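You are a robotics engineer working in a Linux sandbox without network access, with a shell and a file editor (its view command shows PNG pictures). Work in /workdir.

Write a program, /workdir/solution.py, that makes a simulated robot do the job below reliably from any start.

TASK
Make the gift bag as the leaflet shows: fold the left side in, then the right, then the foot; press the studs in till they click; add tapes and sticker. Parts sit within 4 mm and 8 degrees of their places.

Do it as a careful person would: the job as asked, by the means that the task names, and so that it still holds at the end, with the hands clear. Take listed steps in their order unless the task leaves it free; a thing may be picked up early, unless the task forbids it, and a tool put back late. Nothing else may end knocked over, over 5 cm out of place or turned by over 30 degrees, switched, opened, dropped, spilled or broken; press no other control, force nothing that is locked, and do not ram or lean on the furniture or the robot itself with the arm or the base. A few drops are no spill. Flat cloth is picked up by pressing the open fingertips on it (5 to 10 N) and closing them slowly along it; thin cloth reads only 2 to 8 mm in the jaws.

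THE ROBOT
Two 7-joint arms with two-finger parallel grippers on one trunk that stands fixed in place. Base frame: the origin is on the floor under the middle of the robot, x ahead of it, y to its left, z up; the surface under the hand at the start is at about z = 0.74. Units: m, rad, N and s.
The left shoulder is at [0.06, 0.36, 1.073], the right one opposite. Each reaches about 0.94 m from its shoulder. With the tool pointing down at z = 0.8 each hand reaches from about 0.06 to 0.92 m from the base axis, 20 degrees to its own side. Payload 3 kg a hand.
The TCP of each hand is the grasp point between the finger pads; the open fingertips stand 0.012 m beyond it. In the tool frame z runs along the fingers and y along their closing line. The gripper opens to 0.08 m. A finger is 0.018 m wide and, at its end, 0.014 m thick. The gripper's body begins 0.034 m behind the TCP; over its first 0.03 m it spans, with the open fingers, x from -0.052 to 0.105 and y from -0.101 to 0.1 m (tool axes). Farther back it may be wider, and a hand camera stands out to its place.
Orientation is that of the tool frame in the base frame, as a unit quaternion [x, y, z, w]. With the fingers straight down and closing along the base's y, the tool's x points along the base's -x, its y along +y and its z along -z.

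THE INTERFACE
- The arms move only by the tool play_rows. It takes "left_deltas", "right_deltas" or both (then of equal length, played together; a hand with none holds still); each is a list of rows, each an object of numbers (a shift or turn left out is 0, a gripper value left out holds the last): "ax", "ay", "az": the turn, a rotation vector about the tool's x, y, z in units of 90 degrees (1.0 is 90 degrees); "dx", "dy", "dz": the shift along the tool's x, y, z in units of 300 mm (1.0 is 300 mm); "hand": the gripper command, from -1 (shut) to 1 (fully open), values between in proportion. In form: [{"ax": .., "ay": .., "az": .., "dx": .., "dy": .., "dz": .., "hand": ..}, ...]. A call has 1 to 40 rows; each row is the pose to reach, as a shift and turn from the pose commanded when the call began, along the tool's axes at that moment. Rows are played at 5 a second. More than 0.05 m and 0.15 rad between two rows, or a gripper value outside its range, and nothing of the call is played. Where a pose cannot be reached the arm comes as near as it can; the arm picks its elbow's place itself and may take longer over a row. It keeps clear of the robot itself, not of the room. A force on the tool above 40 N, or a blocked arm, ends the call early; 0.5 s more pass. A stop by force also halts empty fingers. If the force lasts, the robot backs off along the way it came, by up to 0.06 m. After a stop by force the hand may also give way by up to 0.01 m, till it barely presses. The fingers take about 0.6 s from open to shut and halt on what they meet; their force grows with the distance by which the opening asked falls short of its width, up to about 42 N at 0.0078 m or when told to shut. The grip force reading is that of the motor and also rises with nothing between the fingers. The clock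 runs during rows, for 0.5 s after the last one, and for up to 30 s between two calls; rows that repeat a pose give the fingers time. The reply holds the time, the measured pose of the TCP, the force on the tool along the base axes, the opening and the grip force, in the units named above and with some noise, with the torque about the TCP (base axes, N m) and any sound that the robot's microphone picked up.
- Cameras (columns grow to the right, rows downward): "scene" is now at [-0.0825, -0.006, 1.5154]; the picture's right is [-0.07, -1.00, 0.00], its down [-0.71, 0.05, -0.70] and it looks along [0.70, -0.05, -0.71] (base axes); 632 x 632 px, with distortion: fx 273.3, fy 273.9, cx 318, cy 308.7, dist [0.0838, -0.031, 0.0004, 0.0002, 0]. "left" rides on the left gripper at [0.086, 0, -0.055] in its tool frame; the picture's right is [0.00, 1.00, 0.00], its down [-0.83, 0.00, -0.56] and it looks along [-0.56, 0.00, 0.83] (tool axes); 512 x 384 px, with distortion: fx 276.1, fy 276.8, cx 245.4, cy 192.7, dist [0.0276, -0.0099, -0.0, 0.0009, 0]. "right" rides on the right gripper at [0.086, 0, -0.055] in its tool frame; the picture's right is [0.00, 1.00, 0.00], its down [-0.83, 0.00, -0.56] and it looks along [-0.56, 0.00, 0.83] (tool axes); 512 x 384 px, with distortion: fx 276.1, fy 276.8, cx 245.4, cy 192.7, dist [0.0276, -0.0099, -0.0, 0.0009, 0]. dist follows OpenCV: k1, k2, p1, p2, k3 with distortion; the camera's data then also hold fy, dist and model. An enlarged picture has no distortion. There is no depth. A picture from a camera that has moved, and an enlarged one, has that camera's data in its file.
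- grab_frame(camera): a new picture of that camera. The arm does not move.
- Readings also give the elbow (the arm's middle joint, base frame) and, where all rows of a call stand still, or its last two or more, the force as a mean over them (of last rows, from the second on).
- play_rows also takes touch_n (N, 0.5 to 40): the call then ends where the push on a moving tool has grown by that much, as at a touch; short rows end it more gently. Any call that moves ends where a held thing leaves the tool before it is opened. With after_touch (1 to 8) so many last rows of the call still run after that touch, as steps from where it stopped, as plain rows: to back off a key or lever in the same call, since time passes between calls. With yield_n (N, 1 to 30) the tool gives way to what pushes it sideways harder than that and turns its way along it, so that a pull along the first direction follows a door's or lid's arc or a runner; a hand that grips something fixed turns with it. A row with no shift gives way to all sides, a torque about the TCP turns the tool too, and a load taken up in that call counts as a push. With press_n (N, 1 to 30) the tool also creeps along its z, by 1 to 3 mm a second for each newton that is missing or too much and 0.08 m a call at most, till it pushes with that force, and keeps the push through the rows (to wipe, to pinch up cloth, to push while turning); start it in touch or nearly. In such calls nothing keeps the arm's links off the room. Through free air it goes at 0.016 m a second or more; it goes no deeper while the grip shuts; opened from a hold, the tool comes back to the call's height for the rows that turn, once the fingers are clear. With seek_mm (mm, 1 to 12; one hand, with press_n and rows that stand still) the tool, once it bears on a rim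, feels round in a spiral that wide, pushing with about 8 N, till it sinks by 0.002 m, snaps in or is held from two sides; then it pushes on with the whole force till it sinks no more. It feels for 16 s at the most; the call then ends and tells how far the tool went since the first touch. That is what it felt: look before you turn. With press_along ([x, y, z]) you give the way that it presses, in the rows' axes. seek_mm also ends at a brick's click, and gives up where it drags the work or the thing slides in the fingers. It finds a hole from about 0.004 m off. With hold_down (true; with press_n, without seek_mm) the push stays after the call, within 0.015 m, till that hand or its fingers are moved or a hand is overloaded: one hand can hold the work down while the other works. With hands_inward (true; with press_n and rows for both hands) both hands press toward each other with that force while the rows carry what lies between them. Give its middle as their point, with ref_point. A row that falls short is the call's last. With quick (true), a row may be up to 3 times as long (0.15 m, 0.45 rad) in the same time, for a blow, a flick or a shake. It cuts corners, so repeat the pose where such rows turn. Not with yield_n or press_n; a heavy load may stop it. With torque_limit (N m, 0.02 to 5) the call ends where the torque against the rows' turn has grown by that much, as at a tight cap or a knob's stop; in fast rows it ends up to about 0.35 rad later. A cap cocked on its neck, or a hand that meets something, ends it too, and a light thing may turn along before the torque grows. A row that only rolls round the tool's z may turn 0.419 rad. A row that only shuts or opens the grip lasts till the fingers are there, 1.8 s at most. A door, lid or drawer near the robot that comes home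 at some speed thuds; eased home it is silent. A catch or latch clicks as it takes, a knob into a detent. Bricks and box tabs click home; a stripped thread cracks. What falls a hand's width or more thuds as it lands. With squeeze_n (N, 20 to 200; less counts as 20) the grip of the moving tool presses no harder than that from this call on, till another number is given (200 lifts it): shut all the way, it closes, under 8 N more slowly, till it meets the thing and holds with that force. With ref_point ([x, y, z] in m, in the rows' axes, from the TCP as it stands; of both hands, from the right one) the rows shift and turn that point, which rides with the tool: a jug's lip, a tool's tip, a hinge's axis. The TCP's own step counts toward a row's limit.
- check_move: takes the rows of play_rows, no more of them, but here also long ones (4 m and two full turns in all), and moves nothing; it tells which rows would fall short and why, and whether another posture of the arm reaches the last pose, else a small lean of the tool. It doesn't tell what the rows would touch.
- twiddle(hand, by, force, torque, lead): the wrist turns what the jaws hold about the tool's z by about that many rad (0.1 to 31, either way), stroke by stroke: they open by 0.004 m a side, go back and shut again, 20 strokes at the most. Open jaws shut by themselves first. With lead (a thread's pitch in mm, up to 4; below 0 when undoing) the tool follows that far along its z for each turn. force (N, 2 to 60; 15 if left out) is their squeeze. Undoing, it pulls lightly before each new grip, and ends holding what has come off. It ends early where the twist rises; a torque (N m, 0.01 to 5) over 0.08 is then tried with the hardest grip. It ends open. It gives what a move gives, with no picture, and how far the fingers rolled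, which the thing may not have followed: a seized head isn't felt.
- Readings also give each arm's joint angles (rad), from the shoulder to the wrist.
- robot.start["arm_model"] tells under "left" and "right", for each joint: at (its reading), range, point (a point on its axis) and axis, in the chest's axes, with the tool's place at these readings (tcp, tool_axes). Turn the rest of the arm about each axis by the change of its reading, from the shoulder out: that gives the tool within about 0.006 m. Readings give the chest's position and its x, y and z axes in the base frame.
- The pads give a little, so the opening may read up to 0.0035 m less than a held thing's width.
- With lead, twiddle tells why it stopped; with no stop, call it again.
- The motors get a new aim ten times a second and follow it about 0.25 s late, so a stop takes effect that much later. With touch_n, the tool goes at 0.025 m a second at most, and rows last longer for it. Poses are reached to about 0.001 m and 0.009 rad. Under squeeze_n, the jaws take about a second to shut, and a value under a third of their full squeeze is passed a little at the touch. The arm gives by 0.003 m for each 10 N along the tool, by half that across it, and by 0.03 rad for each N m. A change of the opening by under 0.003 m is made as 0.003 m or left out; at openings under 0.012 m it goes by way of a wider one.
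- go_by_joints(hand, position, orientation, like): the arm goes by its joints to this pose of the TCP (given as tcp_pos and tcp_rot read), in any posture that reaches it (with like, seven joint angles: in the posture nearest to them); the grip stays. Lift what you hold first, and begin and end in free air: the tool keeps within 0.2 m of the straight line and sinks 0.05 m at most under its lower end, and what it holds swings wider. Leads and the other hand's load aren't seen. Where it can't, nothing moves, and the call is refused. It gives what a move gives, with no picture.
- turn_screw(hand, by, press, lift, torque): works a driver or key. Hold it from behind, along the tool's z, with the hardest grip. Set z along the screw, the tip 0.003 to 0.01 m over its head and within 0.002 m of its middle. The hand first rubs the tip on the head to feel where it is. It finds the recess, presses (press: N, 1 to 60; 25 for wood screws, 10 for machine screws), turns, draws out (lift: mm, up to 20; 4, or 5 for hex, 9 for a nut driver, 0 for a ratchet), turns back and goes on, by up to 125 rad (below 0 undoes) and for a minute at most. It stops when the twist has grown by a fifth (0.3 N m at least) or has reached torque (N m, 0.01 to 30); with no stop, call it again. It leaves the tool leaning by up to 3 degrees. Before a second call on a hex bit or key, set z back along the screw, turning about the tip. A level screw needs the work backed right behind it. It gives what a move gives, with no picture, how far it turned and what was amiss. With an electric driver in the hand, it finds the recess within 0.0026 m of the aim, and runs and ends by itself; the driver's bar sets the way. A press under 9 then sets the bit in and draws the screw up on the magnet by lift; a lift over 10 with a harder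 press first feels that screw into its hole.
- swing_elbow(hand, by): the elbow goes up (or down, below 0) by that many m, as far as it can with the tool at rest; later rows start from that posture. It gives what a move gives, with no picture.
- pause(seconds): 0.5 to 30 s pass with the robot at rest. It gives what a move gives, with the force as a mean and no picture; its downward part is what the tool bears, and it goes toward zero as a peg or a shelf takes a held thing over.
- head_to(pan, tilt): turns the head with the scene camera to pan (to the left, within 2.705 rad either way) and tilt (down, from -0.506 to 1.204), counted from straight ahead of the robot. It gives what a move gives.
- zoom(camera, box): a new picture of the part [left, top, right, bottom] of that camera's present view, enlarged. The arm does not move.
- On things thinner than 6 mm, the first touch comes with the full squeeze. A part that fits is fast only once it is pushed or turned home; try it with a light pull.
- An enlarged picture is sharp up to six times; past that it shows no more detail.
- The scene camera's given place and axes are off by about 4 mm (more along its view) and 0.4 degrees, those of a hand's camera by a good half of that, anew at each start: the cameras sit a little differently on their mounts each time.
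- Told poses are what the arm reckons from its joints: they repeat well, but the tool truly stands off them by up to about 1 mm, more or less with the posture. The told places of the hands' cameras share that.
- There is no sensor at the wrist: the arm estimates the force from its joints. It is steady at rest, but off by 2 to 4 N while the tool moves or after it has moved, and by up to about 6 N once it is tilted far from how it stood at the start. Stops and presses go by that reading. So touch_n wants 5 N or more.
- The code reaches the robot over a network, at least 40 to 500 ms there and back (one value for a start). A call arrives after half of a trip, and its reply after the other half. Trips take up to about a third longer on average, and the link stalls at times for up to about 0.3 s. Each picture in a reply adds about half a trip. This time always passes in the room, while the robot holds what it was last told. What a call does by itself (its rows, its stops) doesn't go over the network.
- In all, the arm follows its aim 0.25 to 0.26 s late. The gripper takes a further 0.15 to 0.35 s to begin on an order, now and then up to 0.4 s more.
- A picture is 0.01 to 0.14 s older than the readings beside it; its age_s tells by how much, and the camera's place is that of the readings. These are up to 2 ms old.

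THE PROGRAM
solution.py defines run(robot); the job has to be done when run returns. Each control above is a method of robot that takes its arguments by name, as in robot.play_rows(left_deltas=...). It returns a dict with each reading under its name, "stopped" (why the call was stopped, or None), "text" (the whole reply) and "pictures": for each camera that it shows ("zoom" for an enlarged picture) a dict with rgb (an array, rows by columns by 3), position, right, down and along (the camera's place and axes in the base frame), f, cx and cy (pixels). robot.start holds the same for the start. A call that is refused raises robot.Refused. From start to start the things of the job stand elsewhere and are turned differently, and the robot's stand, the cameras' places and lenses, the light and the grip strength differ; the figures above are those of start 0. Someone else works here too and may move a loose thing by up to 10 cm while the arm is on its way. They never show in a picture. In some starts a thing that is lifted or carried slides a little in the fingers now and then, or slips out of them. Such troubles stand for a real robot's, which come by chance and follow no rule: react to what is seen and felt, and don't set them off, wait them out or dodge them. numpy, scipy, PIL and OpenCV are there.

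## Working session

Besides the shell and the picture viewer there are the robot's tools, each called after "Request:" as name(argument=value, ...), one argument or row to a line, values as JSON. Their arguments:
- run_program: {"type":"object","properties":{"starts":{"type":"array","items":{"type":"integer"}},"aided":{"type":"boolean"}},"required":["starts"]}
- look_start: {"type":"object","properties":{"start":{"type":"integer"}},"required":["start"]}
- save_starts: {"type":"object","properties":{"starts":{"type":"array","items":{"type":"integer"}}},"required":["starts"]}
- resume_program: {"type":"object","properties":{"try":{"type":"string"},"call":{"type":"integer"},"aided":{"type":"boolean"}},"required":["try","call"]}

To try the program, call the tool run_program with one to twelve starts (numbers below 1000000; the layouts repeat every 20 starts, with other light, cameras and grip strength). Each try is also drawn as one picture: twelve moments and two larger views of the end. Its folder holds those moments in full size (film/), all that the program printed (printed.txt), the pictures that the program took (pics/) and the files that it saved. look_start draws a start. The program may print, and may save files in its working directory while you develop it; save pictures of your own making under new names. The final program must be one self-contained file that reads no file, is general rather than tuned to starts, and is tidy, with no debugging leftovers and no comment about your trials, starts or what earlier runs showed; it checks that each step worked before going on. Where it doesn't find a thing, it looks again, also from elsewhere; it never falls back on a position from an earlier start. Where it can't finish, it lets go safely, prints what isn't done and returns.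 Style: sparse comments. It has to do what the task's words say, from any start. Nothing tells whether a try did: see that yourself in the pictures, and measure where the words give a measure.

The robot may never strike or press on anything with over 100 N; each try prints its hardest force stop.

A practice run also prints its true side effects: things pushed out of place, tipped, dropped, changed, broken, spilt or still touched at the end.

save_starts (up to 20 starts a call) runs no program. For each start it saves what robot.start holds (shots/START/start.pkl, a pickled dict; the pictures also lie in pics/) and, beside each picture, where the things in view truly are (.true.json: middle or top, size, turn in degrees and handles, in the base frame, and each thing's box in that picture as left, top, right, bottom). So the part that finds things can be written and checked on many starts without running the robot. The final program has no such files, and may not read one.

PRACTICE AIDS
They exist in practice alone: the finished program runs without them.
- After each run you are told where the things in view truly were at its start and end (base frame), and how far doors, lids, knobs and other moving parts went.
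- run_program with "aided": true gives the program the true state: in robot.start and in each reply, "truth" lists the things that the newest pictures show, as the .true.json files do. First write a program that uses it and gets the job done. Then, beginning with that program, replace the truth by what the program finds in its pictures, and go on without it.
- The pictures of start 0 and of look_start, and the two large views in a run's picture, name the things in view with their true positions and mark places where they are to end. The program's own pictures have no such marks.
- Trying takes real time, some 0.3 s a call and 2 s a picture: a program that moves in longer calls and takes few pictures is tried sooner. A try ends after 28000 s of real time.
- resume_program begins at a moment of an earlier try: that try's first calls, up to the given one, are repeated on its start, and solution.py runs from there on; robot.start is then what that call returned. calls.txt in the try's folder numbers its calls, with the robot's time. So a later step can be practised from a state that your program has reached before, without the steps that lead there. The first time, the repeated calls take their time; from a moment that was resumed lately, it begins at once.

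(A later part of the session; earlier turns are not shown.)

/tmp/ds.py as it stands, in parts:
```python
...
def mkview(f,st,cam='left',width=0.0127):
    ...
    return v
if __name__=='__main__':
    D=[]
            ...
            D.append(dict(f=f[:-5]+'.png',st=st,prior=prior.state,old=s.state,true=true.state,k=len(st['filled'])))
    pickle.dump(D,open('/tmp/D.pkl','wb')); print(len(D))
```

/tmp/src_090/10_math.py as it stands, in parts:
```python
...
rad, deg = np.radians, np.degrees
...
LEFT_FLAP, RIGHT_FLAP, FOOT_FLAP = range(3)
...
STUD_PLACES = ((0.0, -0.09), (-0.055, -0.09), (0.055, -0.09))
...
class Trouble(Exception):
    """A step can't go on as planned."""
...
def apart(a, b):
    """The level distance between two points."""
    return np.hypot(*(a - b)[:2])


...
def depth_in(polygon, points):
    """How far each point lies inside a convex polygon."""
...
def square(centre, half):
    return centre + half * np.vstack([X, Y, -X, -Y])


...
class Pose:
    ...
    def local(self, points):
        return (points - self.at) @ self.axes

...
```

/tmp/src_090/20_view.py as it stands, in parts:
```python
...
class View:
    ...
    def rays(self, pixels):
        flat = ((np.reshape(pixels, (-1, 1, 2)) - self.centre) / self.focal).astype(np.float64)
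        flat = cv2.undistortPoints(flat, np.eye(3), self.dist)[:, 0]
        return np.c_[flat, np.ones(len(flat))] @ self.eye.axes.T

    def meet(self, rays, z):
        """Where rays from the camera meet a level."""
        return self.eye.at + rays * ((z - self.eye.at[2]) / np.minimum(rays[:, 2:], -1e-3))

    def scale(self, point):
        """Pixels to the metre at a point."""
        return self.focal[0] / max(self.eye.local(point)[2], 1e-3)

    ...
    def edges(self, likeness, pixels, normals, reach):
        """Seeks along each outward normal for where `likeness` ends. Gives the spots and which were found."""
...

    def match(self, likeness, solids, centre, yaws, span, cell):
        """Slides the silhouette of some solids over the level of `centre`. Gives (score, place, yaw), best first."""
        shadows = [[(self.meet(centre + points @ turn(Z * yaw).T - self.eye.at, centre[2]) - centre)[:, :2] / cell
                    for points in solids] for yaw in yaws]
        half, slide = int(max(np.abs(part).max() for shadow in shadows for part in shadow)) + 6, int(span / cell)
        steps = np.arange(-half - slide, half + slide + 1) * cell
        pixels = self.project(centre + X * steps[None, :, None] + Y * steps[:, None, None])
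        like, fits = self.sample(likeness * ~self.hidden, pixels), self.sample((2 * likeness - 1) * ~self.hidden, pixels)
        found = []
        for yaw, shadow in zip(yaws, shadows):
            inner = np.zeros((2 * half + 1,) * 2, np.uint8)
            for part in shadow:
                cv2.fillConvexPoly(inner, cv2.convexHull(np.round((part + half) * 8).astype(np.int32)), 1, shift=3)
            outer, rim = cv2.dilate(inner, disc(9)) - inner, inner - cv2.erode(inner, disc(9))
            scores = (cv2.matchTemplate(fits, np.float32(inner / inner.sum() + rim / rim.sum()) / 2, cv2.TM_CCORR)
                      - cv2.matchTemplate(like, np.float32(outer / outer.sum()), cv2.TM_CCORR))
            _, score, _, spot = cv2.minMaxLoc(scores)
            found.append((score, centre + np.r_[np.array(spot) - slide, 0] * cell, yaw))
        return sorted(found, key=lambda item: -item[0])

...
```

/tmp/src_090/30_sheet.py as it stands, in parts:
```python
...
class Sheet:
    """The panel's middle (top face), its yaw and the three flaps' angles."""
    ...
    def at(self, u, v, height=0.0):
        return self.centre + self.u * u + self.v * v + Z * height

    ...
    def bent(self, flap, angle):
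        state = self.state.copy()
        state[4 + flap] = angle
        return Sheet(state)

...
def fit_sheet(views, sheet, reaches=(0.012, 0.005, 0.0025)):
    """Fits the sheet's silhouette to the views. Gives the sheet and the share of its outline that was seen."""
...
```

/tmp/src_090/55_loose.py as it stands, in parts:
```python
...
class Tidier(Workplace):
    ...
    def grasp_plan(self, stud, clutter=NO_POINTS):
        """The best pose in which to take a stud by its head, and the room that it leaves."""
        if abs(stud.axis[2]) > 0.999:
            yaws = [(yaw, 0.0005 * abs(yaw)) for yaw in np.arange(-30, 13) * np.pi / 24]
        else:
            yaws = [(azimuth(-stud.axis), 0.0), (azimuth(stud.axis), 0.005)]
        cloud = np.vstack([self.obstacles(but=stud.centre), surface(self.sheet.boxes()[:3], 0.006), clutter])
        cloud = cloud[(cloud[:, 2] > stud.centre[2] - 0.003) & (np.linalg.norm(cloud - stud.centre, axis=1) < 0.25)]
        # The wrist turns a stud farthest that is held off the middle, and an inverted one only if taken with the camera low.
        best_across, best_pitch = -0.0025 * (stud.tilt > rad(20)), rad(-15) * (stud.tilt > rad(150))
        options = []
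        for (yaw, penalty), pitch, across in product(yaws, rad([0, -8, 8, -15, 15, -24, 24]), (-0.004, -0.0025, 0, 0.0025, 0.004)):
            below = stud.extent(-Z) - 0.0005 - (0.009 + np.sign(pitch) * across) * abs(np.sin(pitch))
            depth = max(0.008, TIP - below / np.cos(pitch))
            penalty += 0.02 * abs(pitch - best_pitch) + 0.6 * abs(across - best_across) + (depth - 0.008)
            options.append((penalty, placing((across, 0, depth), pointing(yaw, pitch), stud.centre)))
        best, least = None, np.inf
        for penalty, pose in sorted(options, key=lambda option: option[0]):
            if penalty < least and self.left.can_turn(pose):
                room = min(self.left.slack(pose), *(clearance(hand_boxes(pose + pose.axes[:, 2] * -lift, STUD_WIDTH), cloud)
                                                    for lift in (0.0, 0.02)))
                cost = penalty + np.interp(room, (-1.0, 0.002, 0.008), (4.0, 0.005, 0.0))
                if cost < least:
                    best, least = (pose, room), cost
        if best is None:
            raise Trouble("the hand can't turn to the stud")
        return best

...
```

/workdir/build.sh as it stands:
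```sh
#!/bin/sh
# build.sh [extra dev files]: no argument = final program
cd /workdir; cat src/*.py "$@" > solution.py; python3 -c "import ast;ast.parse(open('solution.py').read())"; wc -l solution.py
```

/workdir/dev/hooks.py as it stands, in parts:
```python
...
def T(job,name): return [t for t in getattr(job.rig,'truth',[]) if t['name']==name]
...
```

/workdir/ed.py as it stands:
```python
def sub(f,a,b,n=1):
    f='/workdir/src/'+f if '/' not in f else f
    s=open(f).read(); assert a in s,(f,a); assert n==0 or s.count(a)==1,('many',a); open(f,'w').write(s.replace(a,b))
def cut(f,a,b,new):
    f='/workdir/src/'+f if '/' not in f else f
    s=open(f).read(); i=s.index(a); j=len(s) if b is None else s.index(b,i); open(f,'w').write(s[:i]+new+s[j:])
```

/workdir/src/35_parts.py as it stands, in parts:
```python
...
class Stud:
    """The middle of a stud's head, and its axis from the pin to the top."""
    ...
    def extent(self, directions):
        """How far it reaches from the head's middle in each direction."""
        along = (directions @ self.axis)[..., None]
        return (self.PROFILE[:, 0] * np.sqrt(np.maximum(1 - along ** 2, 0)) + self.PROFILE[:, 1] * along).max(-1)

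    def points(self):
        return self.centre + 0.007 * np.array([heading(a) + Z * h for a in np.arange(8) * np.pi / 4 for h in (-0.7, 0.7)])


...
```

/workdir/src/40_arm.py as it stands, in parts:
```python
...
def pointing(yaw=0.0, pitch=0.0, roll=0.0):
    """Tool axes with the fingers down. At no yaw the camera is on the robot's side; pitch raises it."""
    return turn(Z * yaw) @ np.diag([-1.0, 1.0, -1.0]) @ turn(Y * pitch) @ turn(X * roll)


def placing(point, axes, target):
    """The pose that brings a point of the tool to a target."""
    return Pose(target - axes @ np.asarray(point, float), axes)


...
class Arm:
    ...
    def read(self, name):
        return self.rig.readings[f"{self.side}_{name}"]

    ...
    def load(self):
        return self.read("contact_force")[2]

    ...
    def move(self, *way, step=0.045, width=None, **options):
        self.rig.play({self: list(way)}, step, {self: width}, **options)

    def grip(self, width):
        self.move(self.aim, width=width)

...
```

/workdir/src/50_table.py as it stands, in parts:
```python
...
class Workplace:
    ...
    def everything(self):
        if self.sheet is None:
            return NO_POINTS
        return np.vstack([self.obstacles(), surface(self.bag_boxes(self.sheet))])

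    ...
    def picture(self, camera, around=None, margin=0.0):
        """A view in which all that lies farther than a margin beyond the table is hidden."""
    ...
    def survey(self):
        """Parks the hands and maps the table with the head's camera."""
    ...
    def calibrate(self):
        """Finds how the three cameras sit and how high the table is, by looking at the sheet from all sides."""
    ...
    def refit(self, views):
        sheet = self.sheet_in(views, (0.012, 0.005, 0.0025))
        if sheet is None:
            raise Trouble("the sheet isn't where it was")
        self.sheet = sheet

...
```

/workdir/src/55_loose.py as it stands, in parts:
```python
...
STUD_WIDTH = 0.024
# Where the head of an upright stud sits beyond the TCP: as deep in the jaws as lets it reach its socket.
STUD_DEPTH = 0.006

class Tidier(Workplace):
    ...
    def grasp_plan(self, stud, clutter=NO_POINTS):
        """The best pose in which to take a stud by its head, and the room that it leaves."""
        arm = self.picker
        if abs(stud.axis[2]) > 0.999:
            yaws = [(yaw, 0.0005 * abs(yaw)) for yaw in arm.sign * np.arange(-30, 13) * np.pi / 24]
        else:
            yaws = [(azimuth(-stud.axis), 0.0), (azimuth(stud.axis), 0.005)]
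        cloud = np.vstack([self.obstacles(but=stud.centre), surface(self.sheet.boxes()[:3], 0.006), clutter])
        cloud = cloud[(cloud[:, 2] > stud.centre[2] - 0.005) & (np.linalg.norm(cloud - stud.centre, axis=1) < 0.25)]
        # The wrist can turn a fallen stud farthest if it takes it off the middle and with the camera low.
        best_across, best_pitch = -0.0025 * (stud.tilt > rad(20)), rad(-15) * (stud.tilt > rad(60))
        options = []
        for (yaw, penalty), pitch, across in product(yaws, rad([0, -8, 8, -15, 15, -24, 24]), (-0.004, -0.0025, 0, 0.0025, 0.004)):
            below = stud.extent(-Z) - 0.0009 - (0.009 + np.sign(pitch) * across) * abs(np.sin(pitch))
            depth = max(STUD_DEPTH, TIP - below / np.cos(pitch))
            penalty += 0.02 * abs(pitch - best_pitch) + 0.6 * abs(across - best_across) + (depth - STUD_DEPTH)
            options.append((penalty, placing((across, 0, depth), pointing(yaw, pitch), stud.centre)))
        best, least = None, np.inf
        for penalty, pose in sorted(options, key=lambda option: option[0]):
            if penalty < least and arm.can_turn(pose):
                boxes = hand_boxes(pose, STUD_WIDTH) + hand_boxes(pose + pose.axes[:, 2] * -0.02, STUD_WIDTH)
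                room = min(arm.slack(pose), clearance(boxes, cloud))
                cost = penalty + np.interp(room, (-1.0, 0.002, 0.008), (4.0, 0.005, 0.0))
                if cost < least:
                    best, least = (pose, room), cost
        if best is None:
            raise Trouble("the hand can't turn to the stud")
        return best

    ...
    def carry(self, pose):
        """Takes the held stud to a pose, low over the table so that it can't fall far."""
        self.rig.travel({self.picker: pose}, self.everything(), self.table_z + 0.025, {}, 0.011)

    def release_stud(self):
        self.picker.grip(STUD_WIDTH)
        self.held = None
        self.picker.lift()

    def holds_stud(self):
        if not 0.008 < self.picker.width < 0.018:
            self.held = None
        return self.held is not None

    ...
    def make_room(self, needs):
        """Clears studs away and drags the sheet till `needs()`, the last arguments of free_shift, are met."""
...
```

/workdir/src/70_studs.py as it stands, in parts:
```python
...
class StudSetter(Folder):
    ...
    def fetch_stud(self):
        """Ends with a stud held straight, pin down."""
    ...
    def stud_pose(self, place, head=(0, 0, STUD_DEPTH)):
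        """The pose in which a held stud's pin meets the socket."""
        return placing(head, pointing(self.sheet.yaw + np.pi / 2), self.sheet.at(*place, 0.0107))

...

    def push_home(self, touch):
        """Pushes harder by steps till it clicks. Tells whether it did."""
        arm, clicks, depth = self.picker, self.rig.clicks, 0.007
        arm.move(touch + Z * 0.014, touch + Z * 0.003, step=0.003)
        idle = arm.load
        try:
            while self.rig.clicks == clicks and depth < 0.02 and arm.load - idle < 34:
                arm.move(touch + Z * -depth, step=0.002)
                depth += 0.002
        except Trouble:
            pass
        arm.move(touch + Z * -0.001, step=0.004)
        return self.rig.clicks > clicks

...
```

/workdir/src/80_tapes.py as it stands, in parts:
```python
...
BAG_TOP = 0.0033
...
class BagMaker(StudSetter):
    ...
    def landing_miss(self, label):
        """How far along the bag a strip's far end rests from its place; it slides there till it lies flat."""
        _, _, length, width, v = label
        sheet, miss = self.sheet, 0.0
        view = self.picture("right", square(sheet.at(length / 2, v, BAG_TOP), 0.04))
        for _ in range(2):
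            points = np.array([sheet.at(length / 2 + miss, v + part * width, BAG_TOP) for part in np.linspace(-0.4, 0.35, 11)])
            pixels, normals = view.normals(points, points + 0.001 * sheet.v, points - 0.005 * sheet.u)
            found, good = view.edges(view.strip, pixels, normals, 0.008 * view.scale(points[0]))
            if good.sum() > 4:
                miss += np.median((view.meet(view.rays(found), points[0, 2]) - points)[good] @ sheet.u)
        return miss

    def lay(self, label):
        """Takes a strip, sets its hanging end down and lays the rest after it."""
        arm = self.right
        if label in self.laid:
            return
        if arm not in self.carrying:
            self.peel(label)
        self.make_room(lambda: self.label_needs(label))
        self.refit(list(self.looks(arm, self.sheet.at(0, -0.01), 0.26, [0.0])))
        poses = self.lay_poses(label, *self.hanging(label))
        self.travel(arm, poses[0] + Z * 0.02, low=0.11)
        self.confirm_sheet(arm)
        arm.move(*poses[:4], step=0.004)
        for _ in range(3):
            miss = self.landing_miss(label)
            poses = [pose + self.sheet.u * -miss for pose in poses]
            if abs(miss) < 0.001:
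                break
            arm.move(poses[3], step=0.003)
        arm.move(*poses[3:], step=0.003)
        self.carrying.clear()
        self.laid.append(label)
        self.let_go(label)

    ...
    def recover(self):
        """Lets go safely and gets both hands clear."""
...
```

```bash
cd /workdir; cat > /tmp/e.py <<'E'
from ed import *
sub('55_loose.py','''# Where the head of an upright stud sits beyond the TCP: as deep in the jaws as lets it reach its socket.
STUD_DEPTH = 0.006''','''# Where the head of an upright stud sits beyond the TCP; its underside then stands proud of the fingertips.
STUD_DEPTH = 0.008''')
sub('55_loose.py','stud.centre[2] - 0.005) &','stud.centre[2] - 0.003) &')
sub('20_view.py','''    def match(self''','''    def edge_miss(self, likeness, points, out):
        """How far beyond some points, in a level direction, the edge of `likeness` runs."""
        miss = 0.0
        for _ in range(2):
            moved = points + out * miss
            pixels, normals = self.normals(moved, moved + 0.001 * np.cross(Z, out), moved - 0.005 * out)
            found, good = self.edges(likeness, pixels, normals, 0.008 * self.scale(moved[0]))
            if good.sum() > 4:
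                miss += np.median((self.meet(self.rays(found), moved[0, 2]) - moved)[good] @ out)
        return miss

    def match(self''')
cut('80_tapes.py','''        sheet, miss = self.sheet, 0.0''','''    def lay(self''','''        end = np.array([self.sheet.at(length / 2, v + part * width, BAG_TOP) for part in np.linspace(-0.4, 0.35, 11)])
        view = self.picture("right", square(end.mean(0), 0.04))
        return view.edge_miss(view.strip, end, self.sheet.u)

''')
cut('70_studs.py','    def push_home',None,'''    def sight_foot(self, place):
        """Finds the bag anew from just above a socket. The gap under the foot blurs its outline, so the print's edge tells v."""
        view = self.picture(self.picker.side)
        self.refit([view])
        sheet = self.sheet
        fold = sheet.points(FOOT_FLAP, np.array([(0.0, place[0] + side) for side in np.linspace(-0.02, 0.02, 21)]))
        self.sheet = sheet.moved(sheet.centre - sheet.v * view.edge_miss(view.vivid, fold, -sheet.v), sheet.yaw)

    def push_home(self, touch):
        """Pushes harder by steps till it clicks. Tells whether it did."""
        arm, clicks, depth = self.picker, self.rig.clicks, 0.007
        arm.move(touch + Z * 0.014, touch + Z * 0.003, step=0.003)
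        idle = arm.load
        try:
            while self.rig.clicks == clicks and depth < 0.02 and arm.load - idle < 34:
                arm.move(touch + Z * -depth, step=0.002)
                depth += 0.002
        except Trouble:
            pass
        arm.move(touch + Z * -0.001, step=0.004)
        return self.rig.clicks > clicks

    def set_stud(self, place):
        self.make_room(self.stud_needs)
        self.fetch_stud()
        self.carry(self.stud_pose(place, self.held.centre) + Z * 0.018)
        self.sight_foot(place)
        if not self.holds_stud():
            raise Trouble("the stud slipped out")
        if not self.push_home(self.stud_pose(place, self.held.centre)):
            raise Trouble("the stud doesn't click")
        self.filled.append(place)
        self.sheet = self.sheet.bent(FOOT_FLAP, np.pi)
        self.release_stud()
''')
E
./py.sh /tmp/e.py; cat > /tmp/t4.py <<'E'
exec(open('/tmp/ds.py').read().split("if __name__")[0])
np.set_printoptions(precision=1,suppress=True,linewidth=200)
D=pickle.load(open('/tmp/D.pkl','rb')); R=[]
for d in D:
    v=mkview(d['f'],d['st']); true=Sheet(d['true']); place=STUD_PLACES[d['k']]
    prior=Sheet(d['prior']).moved(true.centre+np.r_[np.random.uniform(-.004,.004,2),Sheet(d['prior']).centre[2]-true.centre[2]],true.yaw+np.random.uniform(-.02,.02))
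    if d['k']: prior=prior.bent(2,np.pi)
    e=lambda s:true.local(s.at(*place))[:2]*1e3-np.array(place)*1e3
    sheet,_=fit_sheet([v],prior)
    fold = sheet.points(FOOT_FLAP, np.array([(0.0, place[0] + side) for side in np.linspace(-0.02, 0.02, 21)]))
    s=sheet.moved(sheet.centre - sheet.v * v.edge_miss(v.vivid, fold, -sheet.v), sheet.yaw)
    R.append(np.r_[e(sheet),e(s)])
R=np.array(R); print(R.mean(0),R.std(0),np.abs(R).max(0)); print(Sheet(D[0]['true']).local(Sheet(D[0]['true']).points(2,np.array([(0,0.05)]))))
E
./py.sh /tmp/t4.py
```

```text
[0.3 0.9 0.3 0.2] [0.8 1.6 0.8 0.6] [2.2 4.1 2.2 1.3]
[[ 0.1 -0.1  0. ]]
```

```bash
cd /workdir; cat > dev/drop2.py <<'E'
def run(robot):
    j=BagMaker(robot); j.calibrate(); j.survey()
    out=[]; k=int(robot.start['pictures']['scene']['rgb'].sum())%3
    for n in range(36):
        pitch=(20,-20,0,20,-20)[(n+k)%5]
        try:
            if n%6==0 or not j.studs: j.survey()
            if not j.studs: break
            j.find_stud=lambda: min(j.studs,key=lambda p:abs(p[1]-0.3)+abs(p[0]-0.5))
            j.fetch_stud(); a=j.picker; held=j.held
            cloud=j.everything(); axes=pointing(0,rad(pitch))
            spot=max((np.array([x,y,j.table_z]) for x,y in product(np.arange(0.42,0.7,0.02),np.arange(0.2,0.45,0.02))),key=lambda s:min(np.hypot(*(cloud-s)[:,:2].T).min(),depth_in(j.table,s)-0.05))
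            p=placing(held.centre,axes,spot+Z*(0.012+Stud(Z,axes@held.axis).extent(-Z)))
            j.carry(p); a.grip(STUD_WIDTH); j.held=None; a.move(a.aim+Z*0.12)
            j.rig.picture(a.side); t=[t for t in T(j,'gold press stud') if t['centre'][2]>0.74 and all(apart(np.array(t['centre']),q)>0.012 for q in j.studs)]
            out.append('%d>%s'%(pitch,'LOST' if not t else '%d'%(t[0]['tilt'])))
            if t: j.studs.append(np.array(t[0]['centre'])+Z*0.002)
        except Trouble as e:
            out.append('T'); j.recover(); j.survey()
    print(' '.join(out))
E
./build.sh dev/hooks.py dev/drop2.py
```

```text
1763 solution.py
```

Request:
run_program(
  starts=[4,11,17,24,44,31,37,10],
  aided=true,
)

```text
start 4: the program ran to its end; ended at 573 s after 393 calls; force stops 0; side effects: none; picture: runs/114_start4/film.png
truly, at the start (base frame, m): printed sheet middle [0.562, 0.043, 0.74], turned -88.0 degrees; white tape strip middle [0.464, -0.299, 0.785], turned -120.0 degrees; white tape strip middle [0.516, -0.329, 0.785], turned -120.0 degrees; purple sticker middle [0.573, -0.36, 0.786], turned -120.0 degrees; gold press stud middle [0.484, 0.315, 0.747], turned 121.0 degrees; gold press stud middle [0.643, 0.352, 0.747], turned 152.0 degrees; gold press stud middle [0.661, 0.234, 0.747], turned -44.0 degrees; printed sheet right flap middle [0.569, -0.081, 0.756], turned to 19.7 degrees (shut 180.0, open 0.0); leaflet middle [0.826, -0.002, 0.873], turned -90.0 degrees; printed sheet left flap middle [0.559, 0.166, 0.756], turned to 19.7 degrees (shut 180.0, open 0.0); stud holder middle [0.568, 0.29, 0.748], turned -90.0 degrees; tape strip holder middle [0.51, -0.349, 0.762], turned -120.0 degrees; printed sheet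 foot flap middle [0.435, 0.037, 0.751], turned to 32.0 degrees (shut 180.0, open 0.0)
truly, at the end (base frame, m): printed sheet middle [0.562, 0.043, 0.74], turned -88.0 degrees; white tape strip middle [0.464, -0.299, 0.785], turned -120.0 degrees; white tape strip middle [0.516, -0.329, 0.785], turned -120.0 degrees; purple sticker middle [0.573, -0.36, 0.786], turned -120.0 degrees; tape strip holder middle [0.51, -0.349, 0.762], turned -120.0 degrees; stud holder middle [0.568, 0.29, 0.748], turned -90.0 degrees
truly, parts that move: printed sheet right flap turns from 180 (shut) to 0 (open) degrees: 19.7 at the start, 19.7 to 19.7 on the way, 19.7 at the end; printed sheet left flap turns from 180 (shut) to 0 (open) degrees: 19.7 at the start, 19.7 to 19.7 on the way, 19.7 at the end; printed sheet foot flap turns from 180 (shut) to 0 (open) degrees: 32 at the start, 32 to 32 on the way, 32 at the end
-20>92 0>0 20>LOST -20>92 20>92 -20>180 0>0 20>92 -20>92 20>LOST -20>LOST

start 11: the program ran to its end; ended at 210 s after 148 calls; force stops 0; side effects: press stud does not stay where it was left; picture: runs/114_start11/film.png
truly, at the start (base frame, m): printed sheet middle [0.466, -0.095, 0.74], turned -102.0 degrees; white tape strip middle [0.346, -0.388, 0.785], turned -84.0 degrees; white tape strip middle [0.405, -0.382, 0.785], turned -84.0 degrees; purple sticker middle [0.47, -0.373, 0.786], turned -84.0 degrees; gold press stud middle [0.594, 0.294, 0.747], turned 116.0 degrees; gold press stud middle [0.583, 0.213, 0.747], turned 18.0 degrees; gold press stud middle [0.345, 0.103, 0.747], turned 116.0 degrees; stud holder middle [0.468, 0.24, 0.748], turned -90.0 degrees; leaflet middle [0.72, 0.022, 0.873], turned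 -90.0 degrees; tape strip holder middle [0.412, -0.401, 0.762], turned -84.0 degrees; printed sheet right flap middle [0.442, -0.217, 0.756], turned to 19.5 degrees (shut 180.0, open 0.0); printed sheet left flap middle [0.492, 0.025, 0.756], turned to 19.5 degrees (shut 180.0, open 0.0)
truly, at the end (base frame, m): printed sheet middle [0.466, -0.095, 0.74], turned -102.0 degrees; white tape strip middle [0.346, -0.388, 0.785], turned -84.0 degrees; white tape strip middle [0.405, -0.382, 0.785], turned -84.0 degrees; purple sticker middle [0.47, -0.373, 0.786], turned -84.0 degrees; tape strip holder middle [0.412, -0.401, 0.762], turned -84.0 degrees; stud holder middle [0.468, 0.24, 0.748], turned -90.0 degrees; printed sheet right flap middle [0.442, -0.217, 0.756], turned to 19.5 degrees (shut 180.0, open 0.0)
truly, parts that move: printed sheet right flap turns from 180 (shut) to 0 (open) degrees: 19.5 at the start, 19.5 to 19.5 on the way, 19.5 at the end; printed sheet left flap turns from 180 (shut) to 0 (open) degrees: 19.5 at the start, 19.5 to 19.5 on the way, 19.5 at the end; printed sheet foot flap turns from 180 (shut) to 0 (open) degrees: 32 at the start, 32 to 32 on the way, 32 at the end
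0>0 20>LOST -20>180 20>LOST -20>LOST

start 17: the program ran to its end; ended at 677 s after 370 calls; force stops 0; side effects: press stud does not stay where it was left; picture: runs/114_start17/film.png
truly, at the start (base frame, m): printed sheet middle [0.399, -0.142, 0.74], turned 76.0 degrees; white tape strip middle [0.467, -0.402, 0.785], turned -104.0 degrees; white tape strip middle [0.525, -0.416, 0.785], turned -104.0 degrees; purple sticker middle [0.589, -0.43, 0.786], turned -104.0 degrees; gold press stud middle [0.512, 0.173, 0.747], turned -85.0 degrees; gold press stud middle [0.426, 0.235, 0.747], turned 100.0 degrees; gold press stud middle [0.363, 0.269, 0.747], turned 2.0 degrees; leaflet middle [0.665, -0.028, 0.873], turned -88.0 degrees; printed sheet left flap middle [0.369, -0.262, 0.756], turned to 19.5 degrees (shut 180.0, open 0.0); tape strip holder middle [0.525, -0.437, 0.762], turned -104.0 degrees; stud holder middle [0.418, 0.19, 0.748], turned -90.0 degrees; printed sheet right flap middle [0.427, -0.021, 0.756], turned to 19.5 degrees (shut 180.0, open 0.0); printed sheet foot flap middle [0.524, -0.172, 0.751], turned to 32.0 degrees (shut 180.0, open 0.0)
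truly, at the end (base frame, m): printed sheet middle [0.399, -0.142, 0.74], turned 76.0 degrees; white tape strip middle [0.467, -0.402, 0.785], turned -104.0 degrees; white tape strip middle [0.525, -0.416, 0.785], turned -104.0 degrees; purple sticker middle [0.589, -0.43, 0.786], turned -104.0 degrees; gold press stud middle [0.772, 0.287, 0.747], turned 7.0 degrees; tape strip holder middle [0.525, -0.437, 0.762], turned -104.0 degrees; printed sheet left flap middle [0.369, -0.262, 0.756], turned to 19.5 degrees (shut 180.0, open 0.0); box lid middle [0.58, 0.82, 0.897], turned -90.0 degrees
truly, parts that move: printed sheet left flap turns from 180 (shut) to 0 (open) degrees: 19.5 at the start, 19.5 to 19.5 on the way, 19.5 at the end; printed sheet right flap turns from 180 (shut) to 0 (open) degrees: 19.5 at the start, 19.5 to 19.5 on the way, 19.5 at the end; printed sheet foot flap turns from 180 (shut) to 0 (open) degrees: 32 at the start, 32 to 32 on the way, 32 at the end
0>0 20>92 -20>92 20>LOST -20>LOST 0>180 20>LOST T T T T T T T T T T T T T T T T T T T T T T T T T T T T T

start 24: the program ran to its end; ended at 351 s after 216 calls; force stops 0; side effects: none; picture: runs/114_start24/film.png
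truly, at the start (base frame, m): printed sheet middle [0.562, 0.043, 0.74], turned -88.0 degrees; white tape strip middle [0.464, -0.299, 0.785], turned -120.0 degrees; white tape strip middle [0.516, -0.329, 0.785], turned -120.0 degrees; purple sticker middle [0.573, -0.36, 0.786], turned -120.0 degrees; gold press stud middle [0.484, 0.315, 0.747], turned 121.0 degrees; gold press stud middle [0.643, 0.352, 0.747], turned 152.0 degrees; gold press stud middle [0.661, 0.234, 0.747], turned -44.0 degrees; stud holder middle [0.568, 0.29, 0.748], turned -90.0 degrees; printed sheet left flap middle [0.559, 0.166, 0.756], turned to 19.7 degrees (shut 180.0, open 0.0); tape strip holder middle [0.51, -0.349, 0.762], turned -120.0 degrees; printed sheet right flap middle [0.569, -0.081, 0.756], turned to 19.7 degrees (shut 180.0, open 0.0); printed sheet foot flap middle [0.435, 0.037, 0.751], turned to 32.0 degrees (shut 180.0, open 0.0); leaflet middle [0.826, -0.002, 0.873], turned -90.0 degrees
truly, at the end (base frame, m): printed sheet middle [0.562, 0.043, 0.74], turned -88.0 degrees; white tape strip middle [0.464, -0.299, 0.785], turned -120.0 degrees; white tape strip middle [0.516, -0.329, 0.785], turned -120.0 degrees; purple sticker middle [0.573, -0.36, 0.786], turned -120.0 degrees; tape strip holder middle [0.51, -0.349, 0.762], turned -120.0 degrees; stud holder middle [0.568, 0.29, 0.748], turned -90.0 degrees
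truly, parts that move: printed sheet left flap turns from 180 (shut) to 0 (open) degrees: 19.7 at the start, 19.7 to 19.7 on the way, 19.7 at the end; printed sheet right flap turns from 180 (shut) to 0 (open) degrees: 19.7 at the start, 19.7 to 19.7 on the way, 19.7 at the end; printed sheet foot flap turns from 180 (shut) to 0 (open) degrees: 32 at the start, 32 to 32 on the way, 32 at the end
-20>92 0>0 20>LOST -20>92 20>LOST T 0>0 20>LOST

start 44: the program ran to its end; ended at 360 s after 208 calls; force stops 0; side effects: none; picture: runs/114_start44/film.png
truly, at the start (base frame, m): printed sheet middle [0.562, 0.043, 0.74], turned -88.0 degrees; white tape strip middle [0.464, -0.299, 0.785], turned -120.0 degrees; white tape strip middle [0.516, -0.329, 0.785], turned -120.0 degrees; purple sticker middle [0.573, -0.36, 0.786], turned -120.0 degrees; gold press stud middle [0.484, 0.315, 0.747], turned 121.0 degrees; gold press stud middle [0.643, 0.352, 0.747], turned 152.0 degrees; gold press stud middle [0.661, 0.234, 0.747], turned -44.0 degrees; printed sheet right flap middle [0.569, -0.081, 0.756], turned to 19.7 degrees (shut 180.0, open 0.0); tape strip holder middle [0.51, -0.349, 0.762], turned -120.0 degrees; stud holder middle [0.568, 0.29, 0.748], turned -90.0 degrees; printed sheet left flap middle [0.559, 0.166, 0.756], turned to 19.7 degrees (shut 180.0, open 0.0); printed sheet foot flap middle [0.435, 0.038, 0.751], turned to 32.0 degrees (shut 180.0, open 0.0); leaflet middle [0.826, -0.001, 0.873], turned -90.0 degrees
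truly, at the end (base frame, m): printed sheet middle [0.562, 0.043, 0.74], turned -88.0 degrees; white tape strip middle [0.464, -0.299, 0.785], turned -120.0 degrees; white tape strip middle [0.516, -0.329, 0.785], turned -120.0 degrees; purple sticker middle [0.573, -0.36, 0.786], turned -120.0 degrees; tape strip holder middle [0.51, -0.349, 0.762], turned -120.0 degrees; stud holder middle [0.568, 0.29, 0.748], turned -90.0 degrees
truly, parts that move: printed sheet right flap turns from 180 (shut) to 0 (open) degrees: 19.7 at the start, 19.7 to 19.7 on the way, 19.7 at the end; printed sheet left flap turns from 180 (shut) to 0 (open) degrees: 19.7 at the start, 19.7 to 19.7 on the way, 19.7 at the end; printed sheet foot flap turns from 180 (shut) to 0 (open) degrees: 32 at the start, 32 to 32 on the way, 32 at the end
-20>LOST 0>0 20>92 -20>180 20>LOST -20>LOST

start 31: the program ran to its end; ended at 450 s after 257 calls; force stops 0; side effects: press stud does not stay where it was left; picture: runs/114_start31/film.png
truly, at the start (base frame, m): printed sheet middle [0.466, -0.095, 0.74], turned -102.0 degrees; white tape strip middle [0.346, -0.388, 0.785], turned -84.0 degrees; white tape strip middle [0.405, -0.382, 0.785], turned -84.0 degrees; purple sticker middle [0.47, -0.373, 0.786], turned -84.0 degrees; gold press stud middle [0.594, 0.294, 0.747], turned 116.0 degrees; gold press stud middle [0.583, 0.213, 0.747], turned 18.0 degrees; printed sheet right flap middle [0.442, -0.217, 0.756], turned to 19.5 degrees (shut 180.0, open 0.0); tape strip holder middle [0.412, -0.401, 0.762], turned -84.0 degrees; leaflet middle [0.72, 0.022, 0.873], turned -90.0 degrees; stud holder middle [0.468, 0.24, 0.748], turned -90.0 degrees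; printed sheet left flap middle [0.492, 0.025, 0.756], turned to 19.5 degrees (shut 180.0, open 0.0); printed sheet foot flap middle [0.341, -0.069, 0.751], turned to 32.0 degrees (shut 180.0, open 0.0)
truly, at the end (base frame, m): printed sheet middle [0.466, -0.095, 0.74], turned -102.0 degrees; white tape strip middle [0.346, -0.388, 0.785], turned -84.0 degrees; white tape strip middle [0.405, -0.382, 0.785], turned -84.0 degrees; purple sticker middle [0.47, -0.373, 0.786], turned -84.0 degrees; tape strip holder middle [0.412, -0.401, 0.762], turned -84.0 degrees; stud holder middle [0.468, 0.24, 0.748], turned -90.0 degrees; printed sheet right flap middle [0.442, -0.217, 0.756], turned to 19.5 degrees (shut 180.0, open 0.0)
truly, parts that move: printed sheet right flap turns from 180 (shut) to 0 (open) degrees: 19.5 at the start, 19.5 to 19.5 on the way, 19.5 at the end; printed sheet left flap turns from 180 (shut) to 0 (open) degrees: 19.5 at the start, 19.5 to 19.5 on the way, 19.5 at the end; printed sheet foot flap turns from 180 (shut) to 0 (open) degrees: 32 at the start, 32 to 32 on the way, 32 at the end
20>LOST -20>LOST 0>0 20>92 -20>180 20>92 -20>LOST

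start 37: the program ran to its end; ended at 302 s after 171 calls; force stops 0; side effects: press stud does not stay where it was left; picture: runs/114_start37/film.png
truly, at the start (base frame, m): printed sheet middle [0.399, -0.142, 0.74], turned 76.0 degrees; white tape strip middle [0.467, -0.402, 0.785], turned -104.0 degrees; white tape strip middle [0.525, -0.416, 0.785], turned -104.0 degrees; purple sticker middle [0.589, -0.43, 0.786], turned -104.0 degrees; gold press stud middle [0.512, 0.173, 0.747], turned -85.0 degrees; gold press stud middle [0.426, 0.235, 0.747], turned 100.0 degrees; gold press stud middle [0.363, 0.269, 0.747], turned 2.0 degrees; tape strip holder middle [0.525, -0.437, 0.762], turned -104.0 degrees; printed sheet left flap middle [0.369, -0.262, 0.756], turned to 19.5 degrees (shut 180.0, open 0.0); printed sheet foot flap middle [0.524, -0.172, 0.751], turned to 32.0 degrees (shut 180.0, open 0.0); leaflet middle [0.665, -0.028, 0.873], turned -88.0 degrees; stud holder middle [0.418, 0.19, 0.748], turned -90.0 degrees; printed sheet right flap middle [0.427, -0.021, 0.756], turned to 19.5 degrees (shut 180.0, open 0.0)
truly, at the end (base frame, m): printed sheet middle [0.399, -0.142, 0.74], turned 76.0 degrees; white tape strip middle [0.467, -0.402, 0.785], turned -104.0 degrees; white tape strip middle [0.525, -0.416, 0.785], turned -104.0 degrees; purple sticker middle [0.589, -0.43, 0.786], turned -104.0 degrees; tape strip holder middle [0.525, -0.437, 0.762], turned -104.0 degrees; printed sheet left flap middle [0.369, -0.262, 0.756], turned to 19.5 degrees (shut 180.0, open 0.0); box lid middle [0.58, 0.82, 0.897], turned -90.0 degrees
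truly, parts that move: printed sheet left flap turns from 180 (shut) to 0 (open) degrees: 19.5 at the start, 19.5 to 19.5 on the way, 19.5 at the end; printed sheet foot flap turns from 180 (shut) to 0 (open) degrees: 32 at the start, 32 to 32 on the way, 32 at the end; printed sheet right flap turns from 180 (shut) to 0 (open) degrees: 19.5 at the start, 19.5 to 19.5 on the way, 19.5 at the end
T 20>92 -20>LOST T -20>LOST

start 10: the program ran to its end; ended at 232 s after 132 calls; force stops 0; side effects: press stud does not stay where it was left; picture: runs/114_start10/film.png
truly, at the start (base frame, m): printed sheet middle [0.393, 0.0, 0.74], turned -97.0 degrees; white tape strip middle [0.37, -0.305, 0.785], turned -98.0 degrees; white tape strip middle [0.43, -0.313, 0.785], turned -98.0 degrees; purple sticker middle [0.494, -0.32, 0.786], turned -98.0 degrees; gold press stud middle [0.483, 0.331, 0.747], turned 76.0 degrees; stud holder middle [0.418, 0.29, 0.748], turned -90.0 degrees; tape strip holder middle [0.432, -0.334, 0.762], turned -98.0 degrees; printed sheet left flap middle [0.409, 0.123, 0.756], turned to 19.7 degrees (shut 180.0, open 0.0); printed sheet right flap middle [0.38, -0.123, 0.756], turned to 19.7 degrees (shut 180.0, open 0.0); leaflet middle [0.681, 0.042, 0.873], turned -91.0 degrees; printed sheet foot flap middle [0.266, 0.016, 0.751], turned to 32.0 degrees (shut 180.0, open 0.0)
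truly, at the end (base frame, m): printed sheet middle [0.393, 0.0, 0.74], turned -97.0 degrees; white tape strip middle [0.37, -0.305, 0.785], turned -98.0 degrees; white tape strip middle [0.43, -0.313, 0.785], turned -98.0 degrees; purple sticker middle [0.494, -0.32, 0.786], turned -98.0 degrees; tape strip holder middle [0.432, -0.334, 0.762], turned -98.0 degrees; stud holder middle [0.418, 0.29, 0.748], turned -90.0 degrees
truly, parts that move: printed sheet left flap turns from 180 (shut) to 0 (open) degrees: 19.7 at the start, 19.7 to 19.7 on the way, 19.7 at the end; printed sheet right flap turns from 180 (shut) to 0 (open) degrees: 19.7 at the start, 19.7 to 19.7 on the way, 19.7 at the end; printed sheet foot flap turns from 180 (shut) to 0 (open) degrees: 32 at the start, 32 to 32 on the way, 32 at the end
20>LOST -20>LOST T 20>LOST
```

```bash
cd /workdir; for d in 111_start100 111_start121 113_start119 113_start127 113_start83 113_start121; do echo "== $d"; grep -E "left the tool|examine|set_aside|push_home|survey" runs/$d/log.txt | sed -E 's/S\(.*studs/studs/; s/ +/ /g; s/the commanded.*//' | cut -c1-110 | awk '/left the tool/{c=9} {if(c>0){if(c==9)print p; print; c--} p=$0}'; done
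```

```text
== 111_start100
 26 47 examine at [645.3 160.7 750.5] tilt 0 az 0 err [0.3 0.7 0.5] true tilt 0
 ! 33 [] stopped in row 3 (left hand): the held thing left the tool; 
 37 64 survey studs [[645, 159], [814, 302]] fix 3
 39 64 survey studs [[645, 159], [814, 302]] fix 3
 43 78 examine at [645. 160.5 750.5] tilt 0 az 0 err [1. 0.5 0.5] true tilt 0
 53 98 set_aside [640. 420. 749.8] pitch 0
 56 100 survey studs [[639, 418], [814, 303]] fix 3
 63 116 survey studs [[639, 418], [688, 265], [814, 302]] fix 3
 97 164 survey studs [[639, 418], [689, 265], [814, 302]] fix 3
 99 164 survey studs [[689, 265], [639, 418], [813, 302]] fix 3
== 111_start121
 26 50 examine at [464.7 -25.7 749.9] tilt 0 az 0 err [-0.3 0.3 -0.1] true tilt 0
 ! 33 [] stopped in row 18 (left hand): the held thing left the tool; 
 37 71 survey studs [[351, 63], [384, 182], [460, 235]] fix 3
 39 71 survey studs [[350, 63], [384, 182], [460, 235]] fix 3
 51 95 survey studs [[351, 63], [384, 182], [460, 235]] fix 3
 80 141 survey studs [[350, 63], [382, 181], [460, 235]] fix 3
 82 141 survey studs [[351, 63], [383, 181], [460, 235]] fix 3
 86 160 examine at [350.9 65.4 748.9] tilt 0 az 0 err [-0.1 0.4 -0.1] true tilt 0
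 96 180 set_aside [400. 260. 749.2] pitch 0
 99 183 survey studs [[398, 257], [385, 182], [460, 235]] fix 3
== 113_start119
 26 45 examine at [ 521.4 -114.3 745.6] tilt 180 az -61 err [ 0.4 -0.3 -0.4] true tilt 180
 ! 33 [] stopped in row 24 (left hand): the held thing left the tool; 
 37 69 survey studs [] fix 3
 39 69 survey studs [] fix 3
 46 86 survey studs [] fix 3
 76 124 survey studs [[604, -51], [537, -54]] fix 3
 78 124 survey studs [[604, -51], [537, -54]] fix 3
 82 145 examine at [540. -53.4 746.6] tilt 92 az -87 err [-0.1 0.6 -0.3] true tilt 92
 93 162 set_aside [520. 260. 746.9] pitch -15
 96 164 survey studs [[604, -50], [515, 256]] fix 3
 224 371 examine at [518.9 260.4 748.6] tilt 0 az 0 err [-0.1 0.4 -0.4] true tilt 0
 ! 231 [] stopped in row 9 (left hand): the held thing left the tool; 
 236 388 survey studs [[494, 144], [654, 257]] fix 3
 240 396 examine at [496.9 146.8 744.6] tilt 180 az -88 err [-0.1 0.8 -0.4] true tilt 180
 252 416 set_aside [500. 260. 747.3] pitch 52
 256 423 examine at [500.2 264.3 746.6] tilt 92 az -86 err [ 0.1 0.3 -0.3] true tilt 92
 267 441 set_aside [500. 260. 748.1] pitch 52
 271 448 examine at [503.9 265.2 747.6] tilt 33 az -21 err [-0.2 0.6 -0.1] true tilt 33
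 282 471 set_aside [500. 260. 748.9] pitch 33
 286 478 examine at [499.8 259.2 748.6] tilt 0 az 0 err [-0.2 0.2 -0.4] true tilt 0
== 113_start127
 210 411 examine at [475.3 346.9 749.2] tilt 0 az 0 err [ 0.3 -0.1 0.2] true tilt 0
 ! 217 [] stopped in row 6 (left hand): the held thing left the tool; 
 222 432 survey studs [[460, 399], [492, 381]] fix 3
 226 442 examine at [493.1 383.7 747.3] tilt 92 az 146 err [ 0.8 -0.4 0.4] true tilt 92
 237 466 set_aside [520. 400. 748.6] pitch 44
 241 474 examine at [523.6 401.2 748.3] tilt 33 az -34 err [ 0.7 -0.2 0.6] true tilt 32
 252 494 set_aside [520. 400. 748.6] pitch -0
 256 500 examine at [519.5 399.5 748.3] tilt 33 az 11 err [ 0.4 -0.7 0.6] true tilt 33
 267 527 set_aside [520. 400. 749.5] pitch 33
 271 535 examine at [520. 397.4 749.2] tilt 0 az 0 err [-0. 0.4 0.2] true tilt 0
== 113_start83
 24 49 examine at [326.5 165.1 749.1] tilt 0 az 0 err [-0.5 0.1 0.1] true tilt 0
 ! 31 [] stopped in row 6 (left hand): the held thing left the tool; 
 34 65 survey studs [[360, 356], [338, 164], [314, 260]] fix 3
 35 65 survey studs [[360, 356], [338, 164], [314, 260]] fix 3
 39 80 examine at [339.1 164.7 745.1] tilt 180 az -110 err [-0.9 -0.3 0.1] true tilt 180
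 50 102 set_aside [420. 360. 747.8] pitch 52
 54 109 survey studs [[360, 356], [314, 260], [419, 365]] fix 3
 69 134 survey studs [[360, 356], [314, 260], [420, 365]] fix 3
 77 150 survey studs [[360, 356], [419, 365], [317, 267]] fix 3
 96 186 survey studs [[360, 356], [314, 260], [418, 364]] fix 3
== 113_start121
 26 51 examine at [464.8 -25.6 749.9] tilt 0 az 0 err [-0.2 0.4 -0.1] true tilt 0
 ! 33 [] stopped in row 18 (left hand): the held thing left the tool; 
 37 71 survey studs [[383, 181], [351, 63]] fix 3
 39 71 survey studs [[383, 181], [351, 63]] fix 3
 53 97 survey studs [[383, 181], [351, 63]] fix 3
 81 142 survey studs [[383, 181], [351, 63]] fix 3
 83 142 survey studs [[383, 181], [351, 63]] fix 3
 87 160 examine at [350.8 65.3 748.9] tilt 0 az 0 err [-0.2 0.3 -0.1] true tilt 0
 98 181 set_aside [400. 260. 749.2] pitch 0
 101 184 survey studs [[383, 181], [398, 257]] fix 3
```

```bash
cd /workdir; for d in runs/*; do if [ -f $d/log.txt ] && grep -q "left the tool" $d/log.txt; then echo -n "$(basename $d):$(grep -c 'left the tool' $d/log.txt) "; fi; done; echo; grep -B3 "left the tool" runs/114*/log.txt | cut -c1-150
```

```text
052_start46:1 085_start74:2 108_start100:1 108_start102:2 110_start24:1 111_start100:1 111_start117:1 111_start119:1 111_start121:1 113_start119:2 113_start121:1 113_start127:1 113_start83:1 114_start10:1 114_start37:1 
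runs/114_start10/log.txt-  58    97  examine at [248.8  82.1 749.3] tilt 0 az 0 err [-0.2  0.1  0.3] true tilt 0
runs/114_start10/log.txt-  58    97  grasp_plan yaw -7 pitch 0 at [-4.  0.  8.] room 0.0027
runs/114_start10/log.txt-  64   108  pick left w 0.0124
runs/114_start10/log.txt:   ! 65 [] stopped in row 24 (left hand): the held thing left the tool; the commanded pose is now the measured one
--
runs/114_start37/log.txt- 141   252  examine at [512.  173.4 749.3] tilt 0 az 0 err [-0.   0.4  0.3] true tilt 0
runs/114_start37/log.txt- 141   252  grasp_plan yaw 0 pitch 0 at [0. 0. 8.] room 0.0150
runs/114_start37/log.txt- 147   262  pick left w 0.0125
runs/114_start37/log.txt:   ! 148 ['heard: thud'] stopped in row 12 (left hand): the held thing left the tool; the commanded pose is now the measured 
```

```bash
cd /workdir; ls runs | sed -E 's/_start.*//' | uniq -c | tr '\n' ' ' | tr -s ' '; echo; grep -l -i "slipped\|missed the stud" runs/*/printed.txt | tr '\n' ' '; a=$(ls -d runs/096* | head -1); b=$(ls -d runs/108* | head -1); diff <(sed -n '/loose studs/,/- folding/p;/setting the studs/,/the tapes and the sticker/p' $a/solution.py) <(sed -n '/loose studs/,/- folding/p;/setting the studs/,/the tapes and the sticker/p' $b/solution.py) | cut -c1-190
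```

```text
 1 002 1 003 1 004 1 005 1 006 1 007 1 008 1 009 1 010 1 011 1 012 1 013 1 014 1 015 1 016 1 017 1 018 10 019 1 020 2 021 1 022 1 023 1 024 1 025 1 026 1 027 1 028 1 029 1 030 2 031 1 032 1 033 1 034 1 035 1 036 5 037 1 038 1 039 1 040 1 041 1 042 1 043 1 044 1 045 1 046 1 047 1 048 1 049 1 050 1 051 1 052 1 053 1 054 1 055 1 056 1 057 1 058 1 059 1 060 1 061 1 062 1 063 1 064 1 065 1 066 1 067 4 068 1 069 1 070 1 071 1 072 4 073 4 074 6 075 1 076 1 077 1 078 1 079 1 080 1 081 6 082 1 083 1 084 1 085 1 086 1 087 1 088 1 089 6 090 1 091 1 092 1 093 1 094 1 095 12 096 1 097 1 098 1 099 1 100 1 101 1 102 1 103 1 104 1 105 1 106 1 107 12 108 1 109 5 110 12 111 3 112 10 113 8 114 
runs/031_start41/printed.txt runs/090_start65/printed.txt runs/108_start99/printed.txt runs/113_start117/printed.txt 107d106
< RESTING_TILTS = rad([0, 33, -33, 92, -92, 180])
118c117
<             view = self.picture(arm.side, square(near, 0.04))
---
>             view = self.picture(arm.side, square(near, 0.04), 0.04)
159c158
<             below = stud.extent(-Z) - 0.0005 - (0.009 + np.sign(pitch) * across) * abs(np.sin(pitch))
---
>             below = stud.extent(-Z) - 0.0009 - (0.009 + np.sign(pitch) * across) * abs(np.sin(pitch))
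182c181
<         view = self.picture(arm.side)
---
>         view = self.picture(arm.side, margin=0.02)
187c186
<         arm.move(pose, step=0.006)
---
>         arm.move(pose, step=0.0025)
```

```bash
cd /workdir; a=$(ls -d runs/096* | head -1); b=$(ls -d runs/108* | head -1); diff <(sed -n '/- the robot/,/keeping track/p' $a/solution.py) <(sed -n '/- the robot/,/keeping track/p' $b/solution.py) | cut -c1-170; grep -h -B2 "left the tool" runs/108*/log.txt runs/110*/log.txt| cut -c1-120; ls -ld --time-style=full-iso runs/096_start70 runs/107* runs/108_start100 | cut -c30-
```

```text
108c108
<         self.move(touch + Z * 0.005, step=0.012)
---
>         self.move(self.aim + Z * (touch.at[2] + 0.005 - self.aim.at[2]), step=0.012)
109a110
>         self.move(touch + Z * 0.001, step=0.002)
119c120
<         if apart(start.at, goal.at) < 0.02 and np.linalg.norm(start.turn_to(goal)) < 0.1:
---
>         if apart(start.at, goal.at) < 0.02 and np.linalg.norm(start.turn_to(goal)) < 0.2:
172c173
<         for limit in (0.0015, 0.004):
---
>         for limit in (0.0015, 0.004, 0.004, 0.004):
  26    47  grasp_plan yaw 0 pitch 0 at [0. 0. 8.] room 0.0091
  32    57  pick left w 0.0126
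   ! 33 [] stopped in row 7 (left hand): the held thing left the tool; the commanded pose is now the measured one
--
 176   335  grasp_plan yaw 7 pitch -15 at [-2.5  0.  10.8] room 0.0164
 182   347  pick left w 0.0126
   ! 183 [] stopped in row 11 (left hand): the held thing left the tool; the commanded pose is now the measured one
--
 277   528  grasp_plan yaw 0 pitch 0 at [0. 0. 8.] room 0.0388
 283   539  pick left w 0.0123
   ! 284 [] stopped in row 6 (left hand): the held thing left the tool; the commanded pose is now the measured one
--
  96   167  grasp_plan yaw 0 pitch 0 at [0. 0. 8.] room 0.0356
 102   177  pick left w 0.0126
   ! 104 [] stopped in row 1 (left hand): the held thing left the tool; the commanded pose is now the measured one
 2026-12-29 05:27:05.275961390 +0000 runs/096_start70
 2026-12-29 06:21:11.100098293 +0000 runs/107_start82
 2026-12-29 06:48:39.656167826 +0000 runs/108_start100
```

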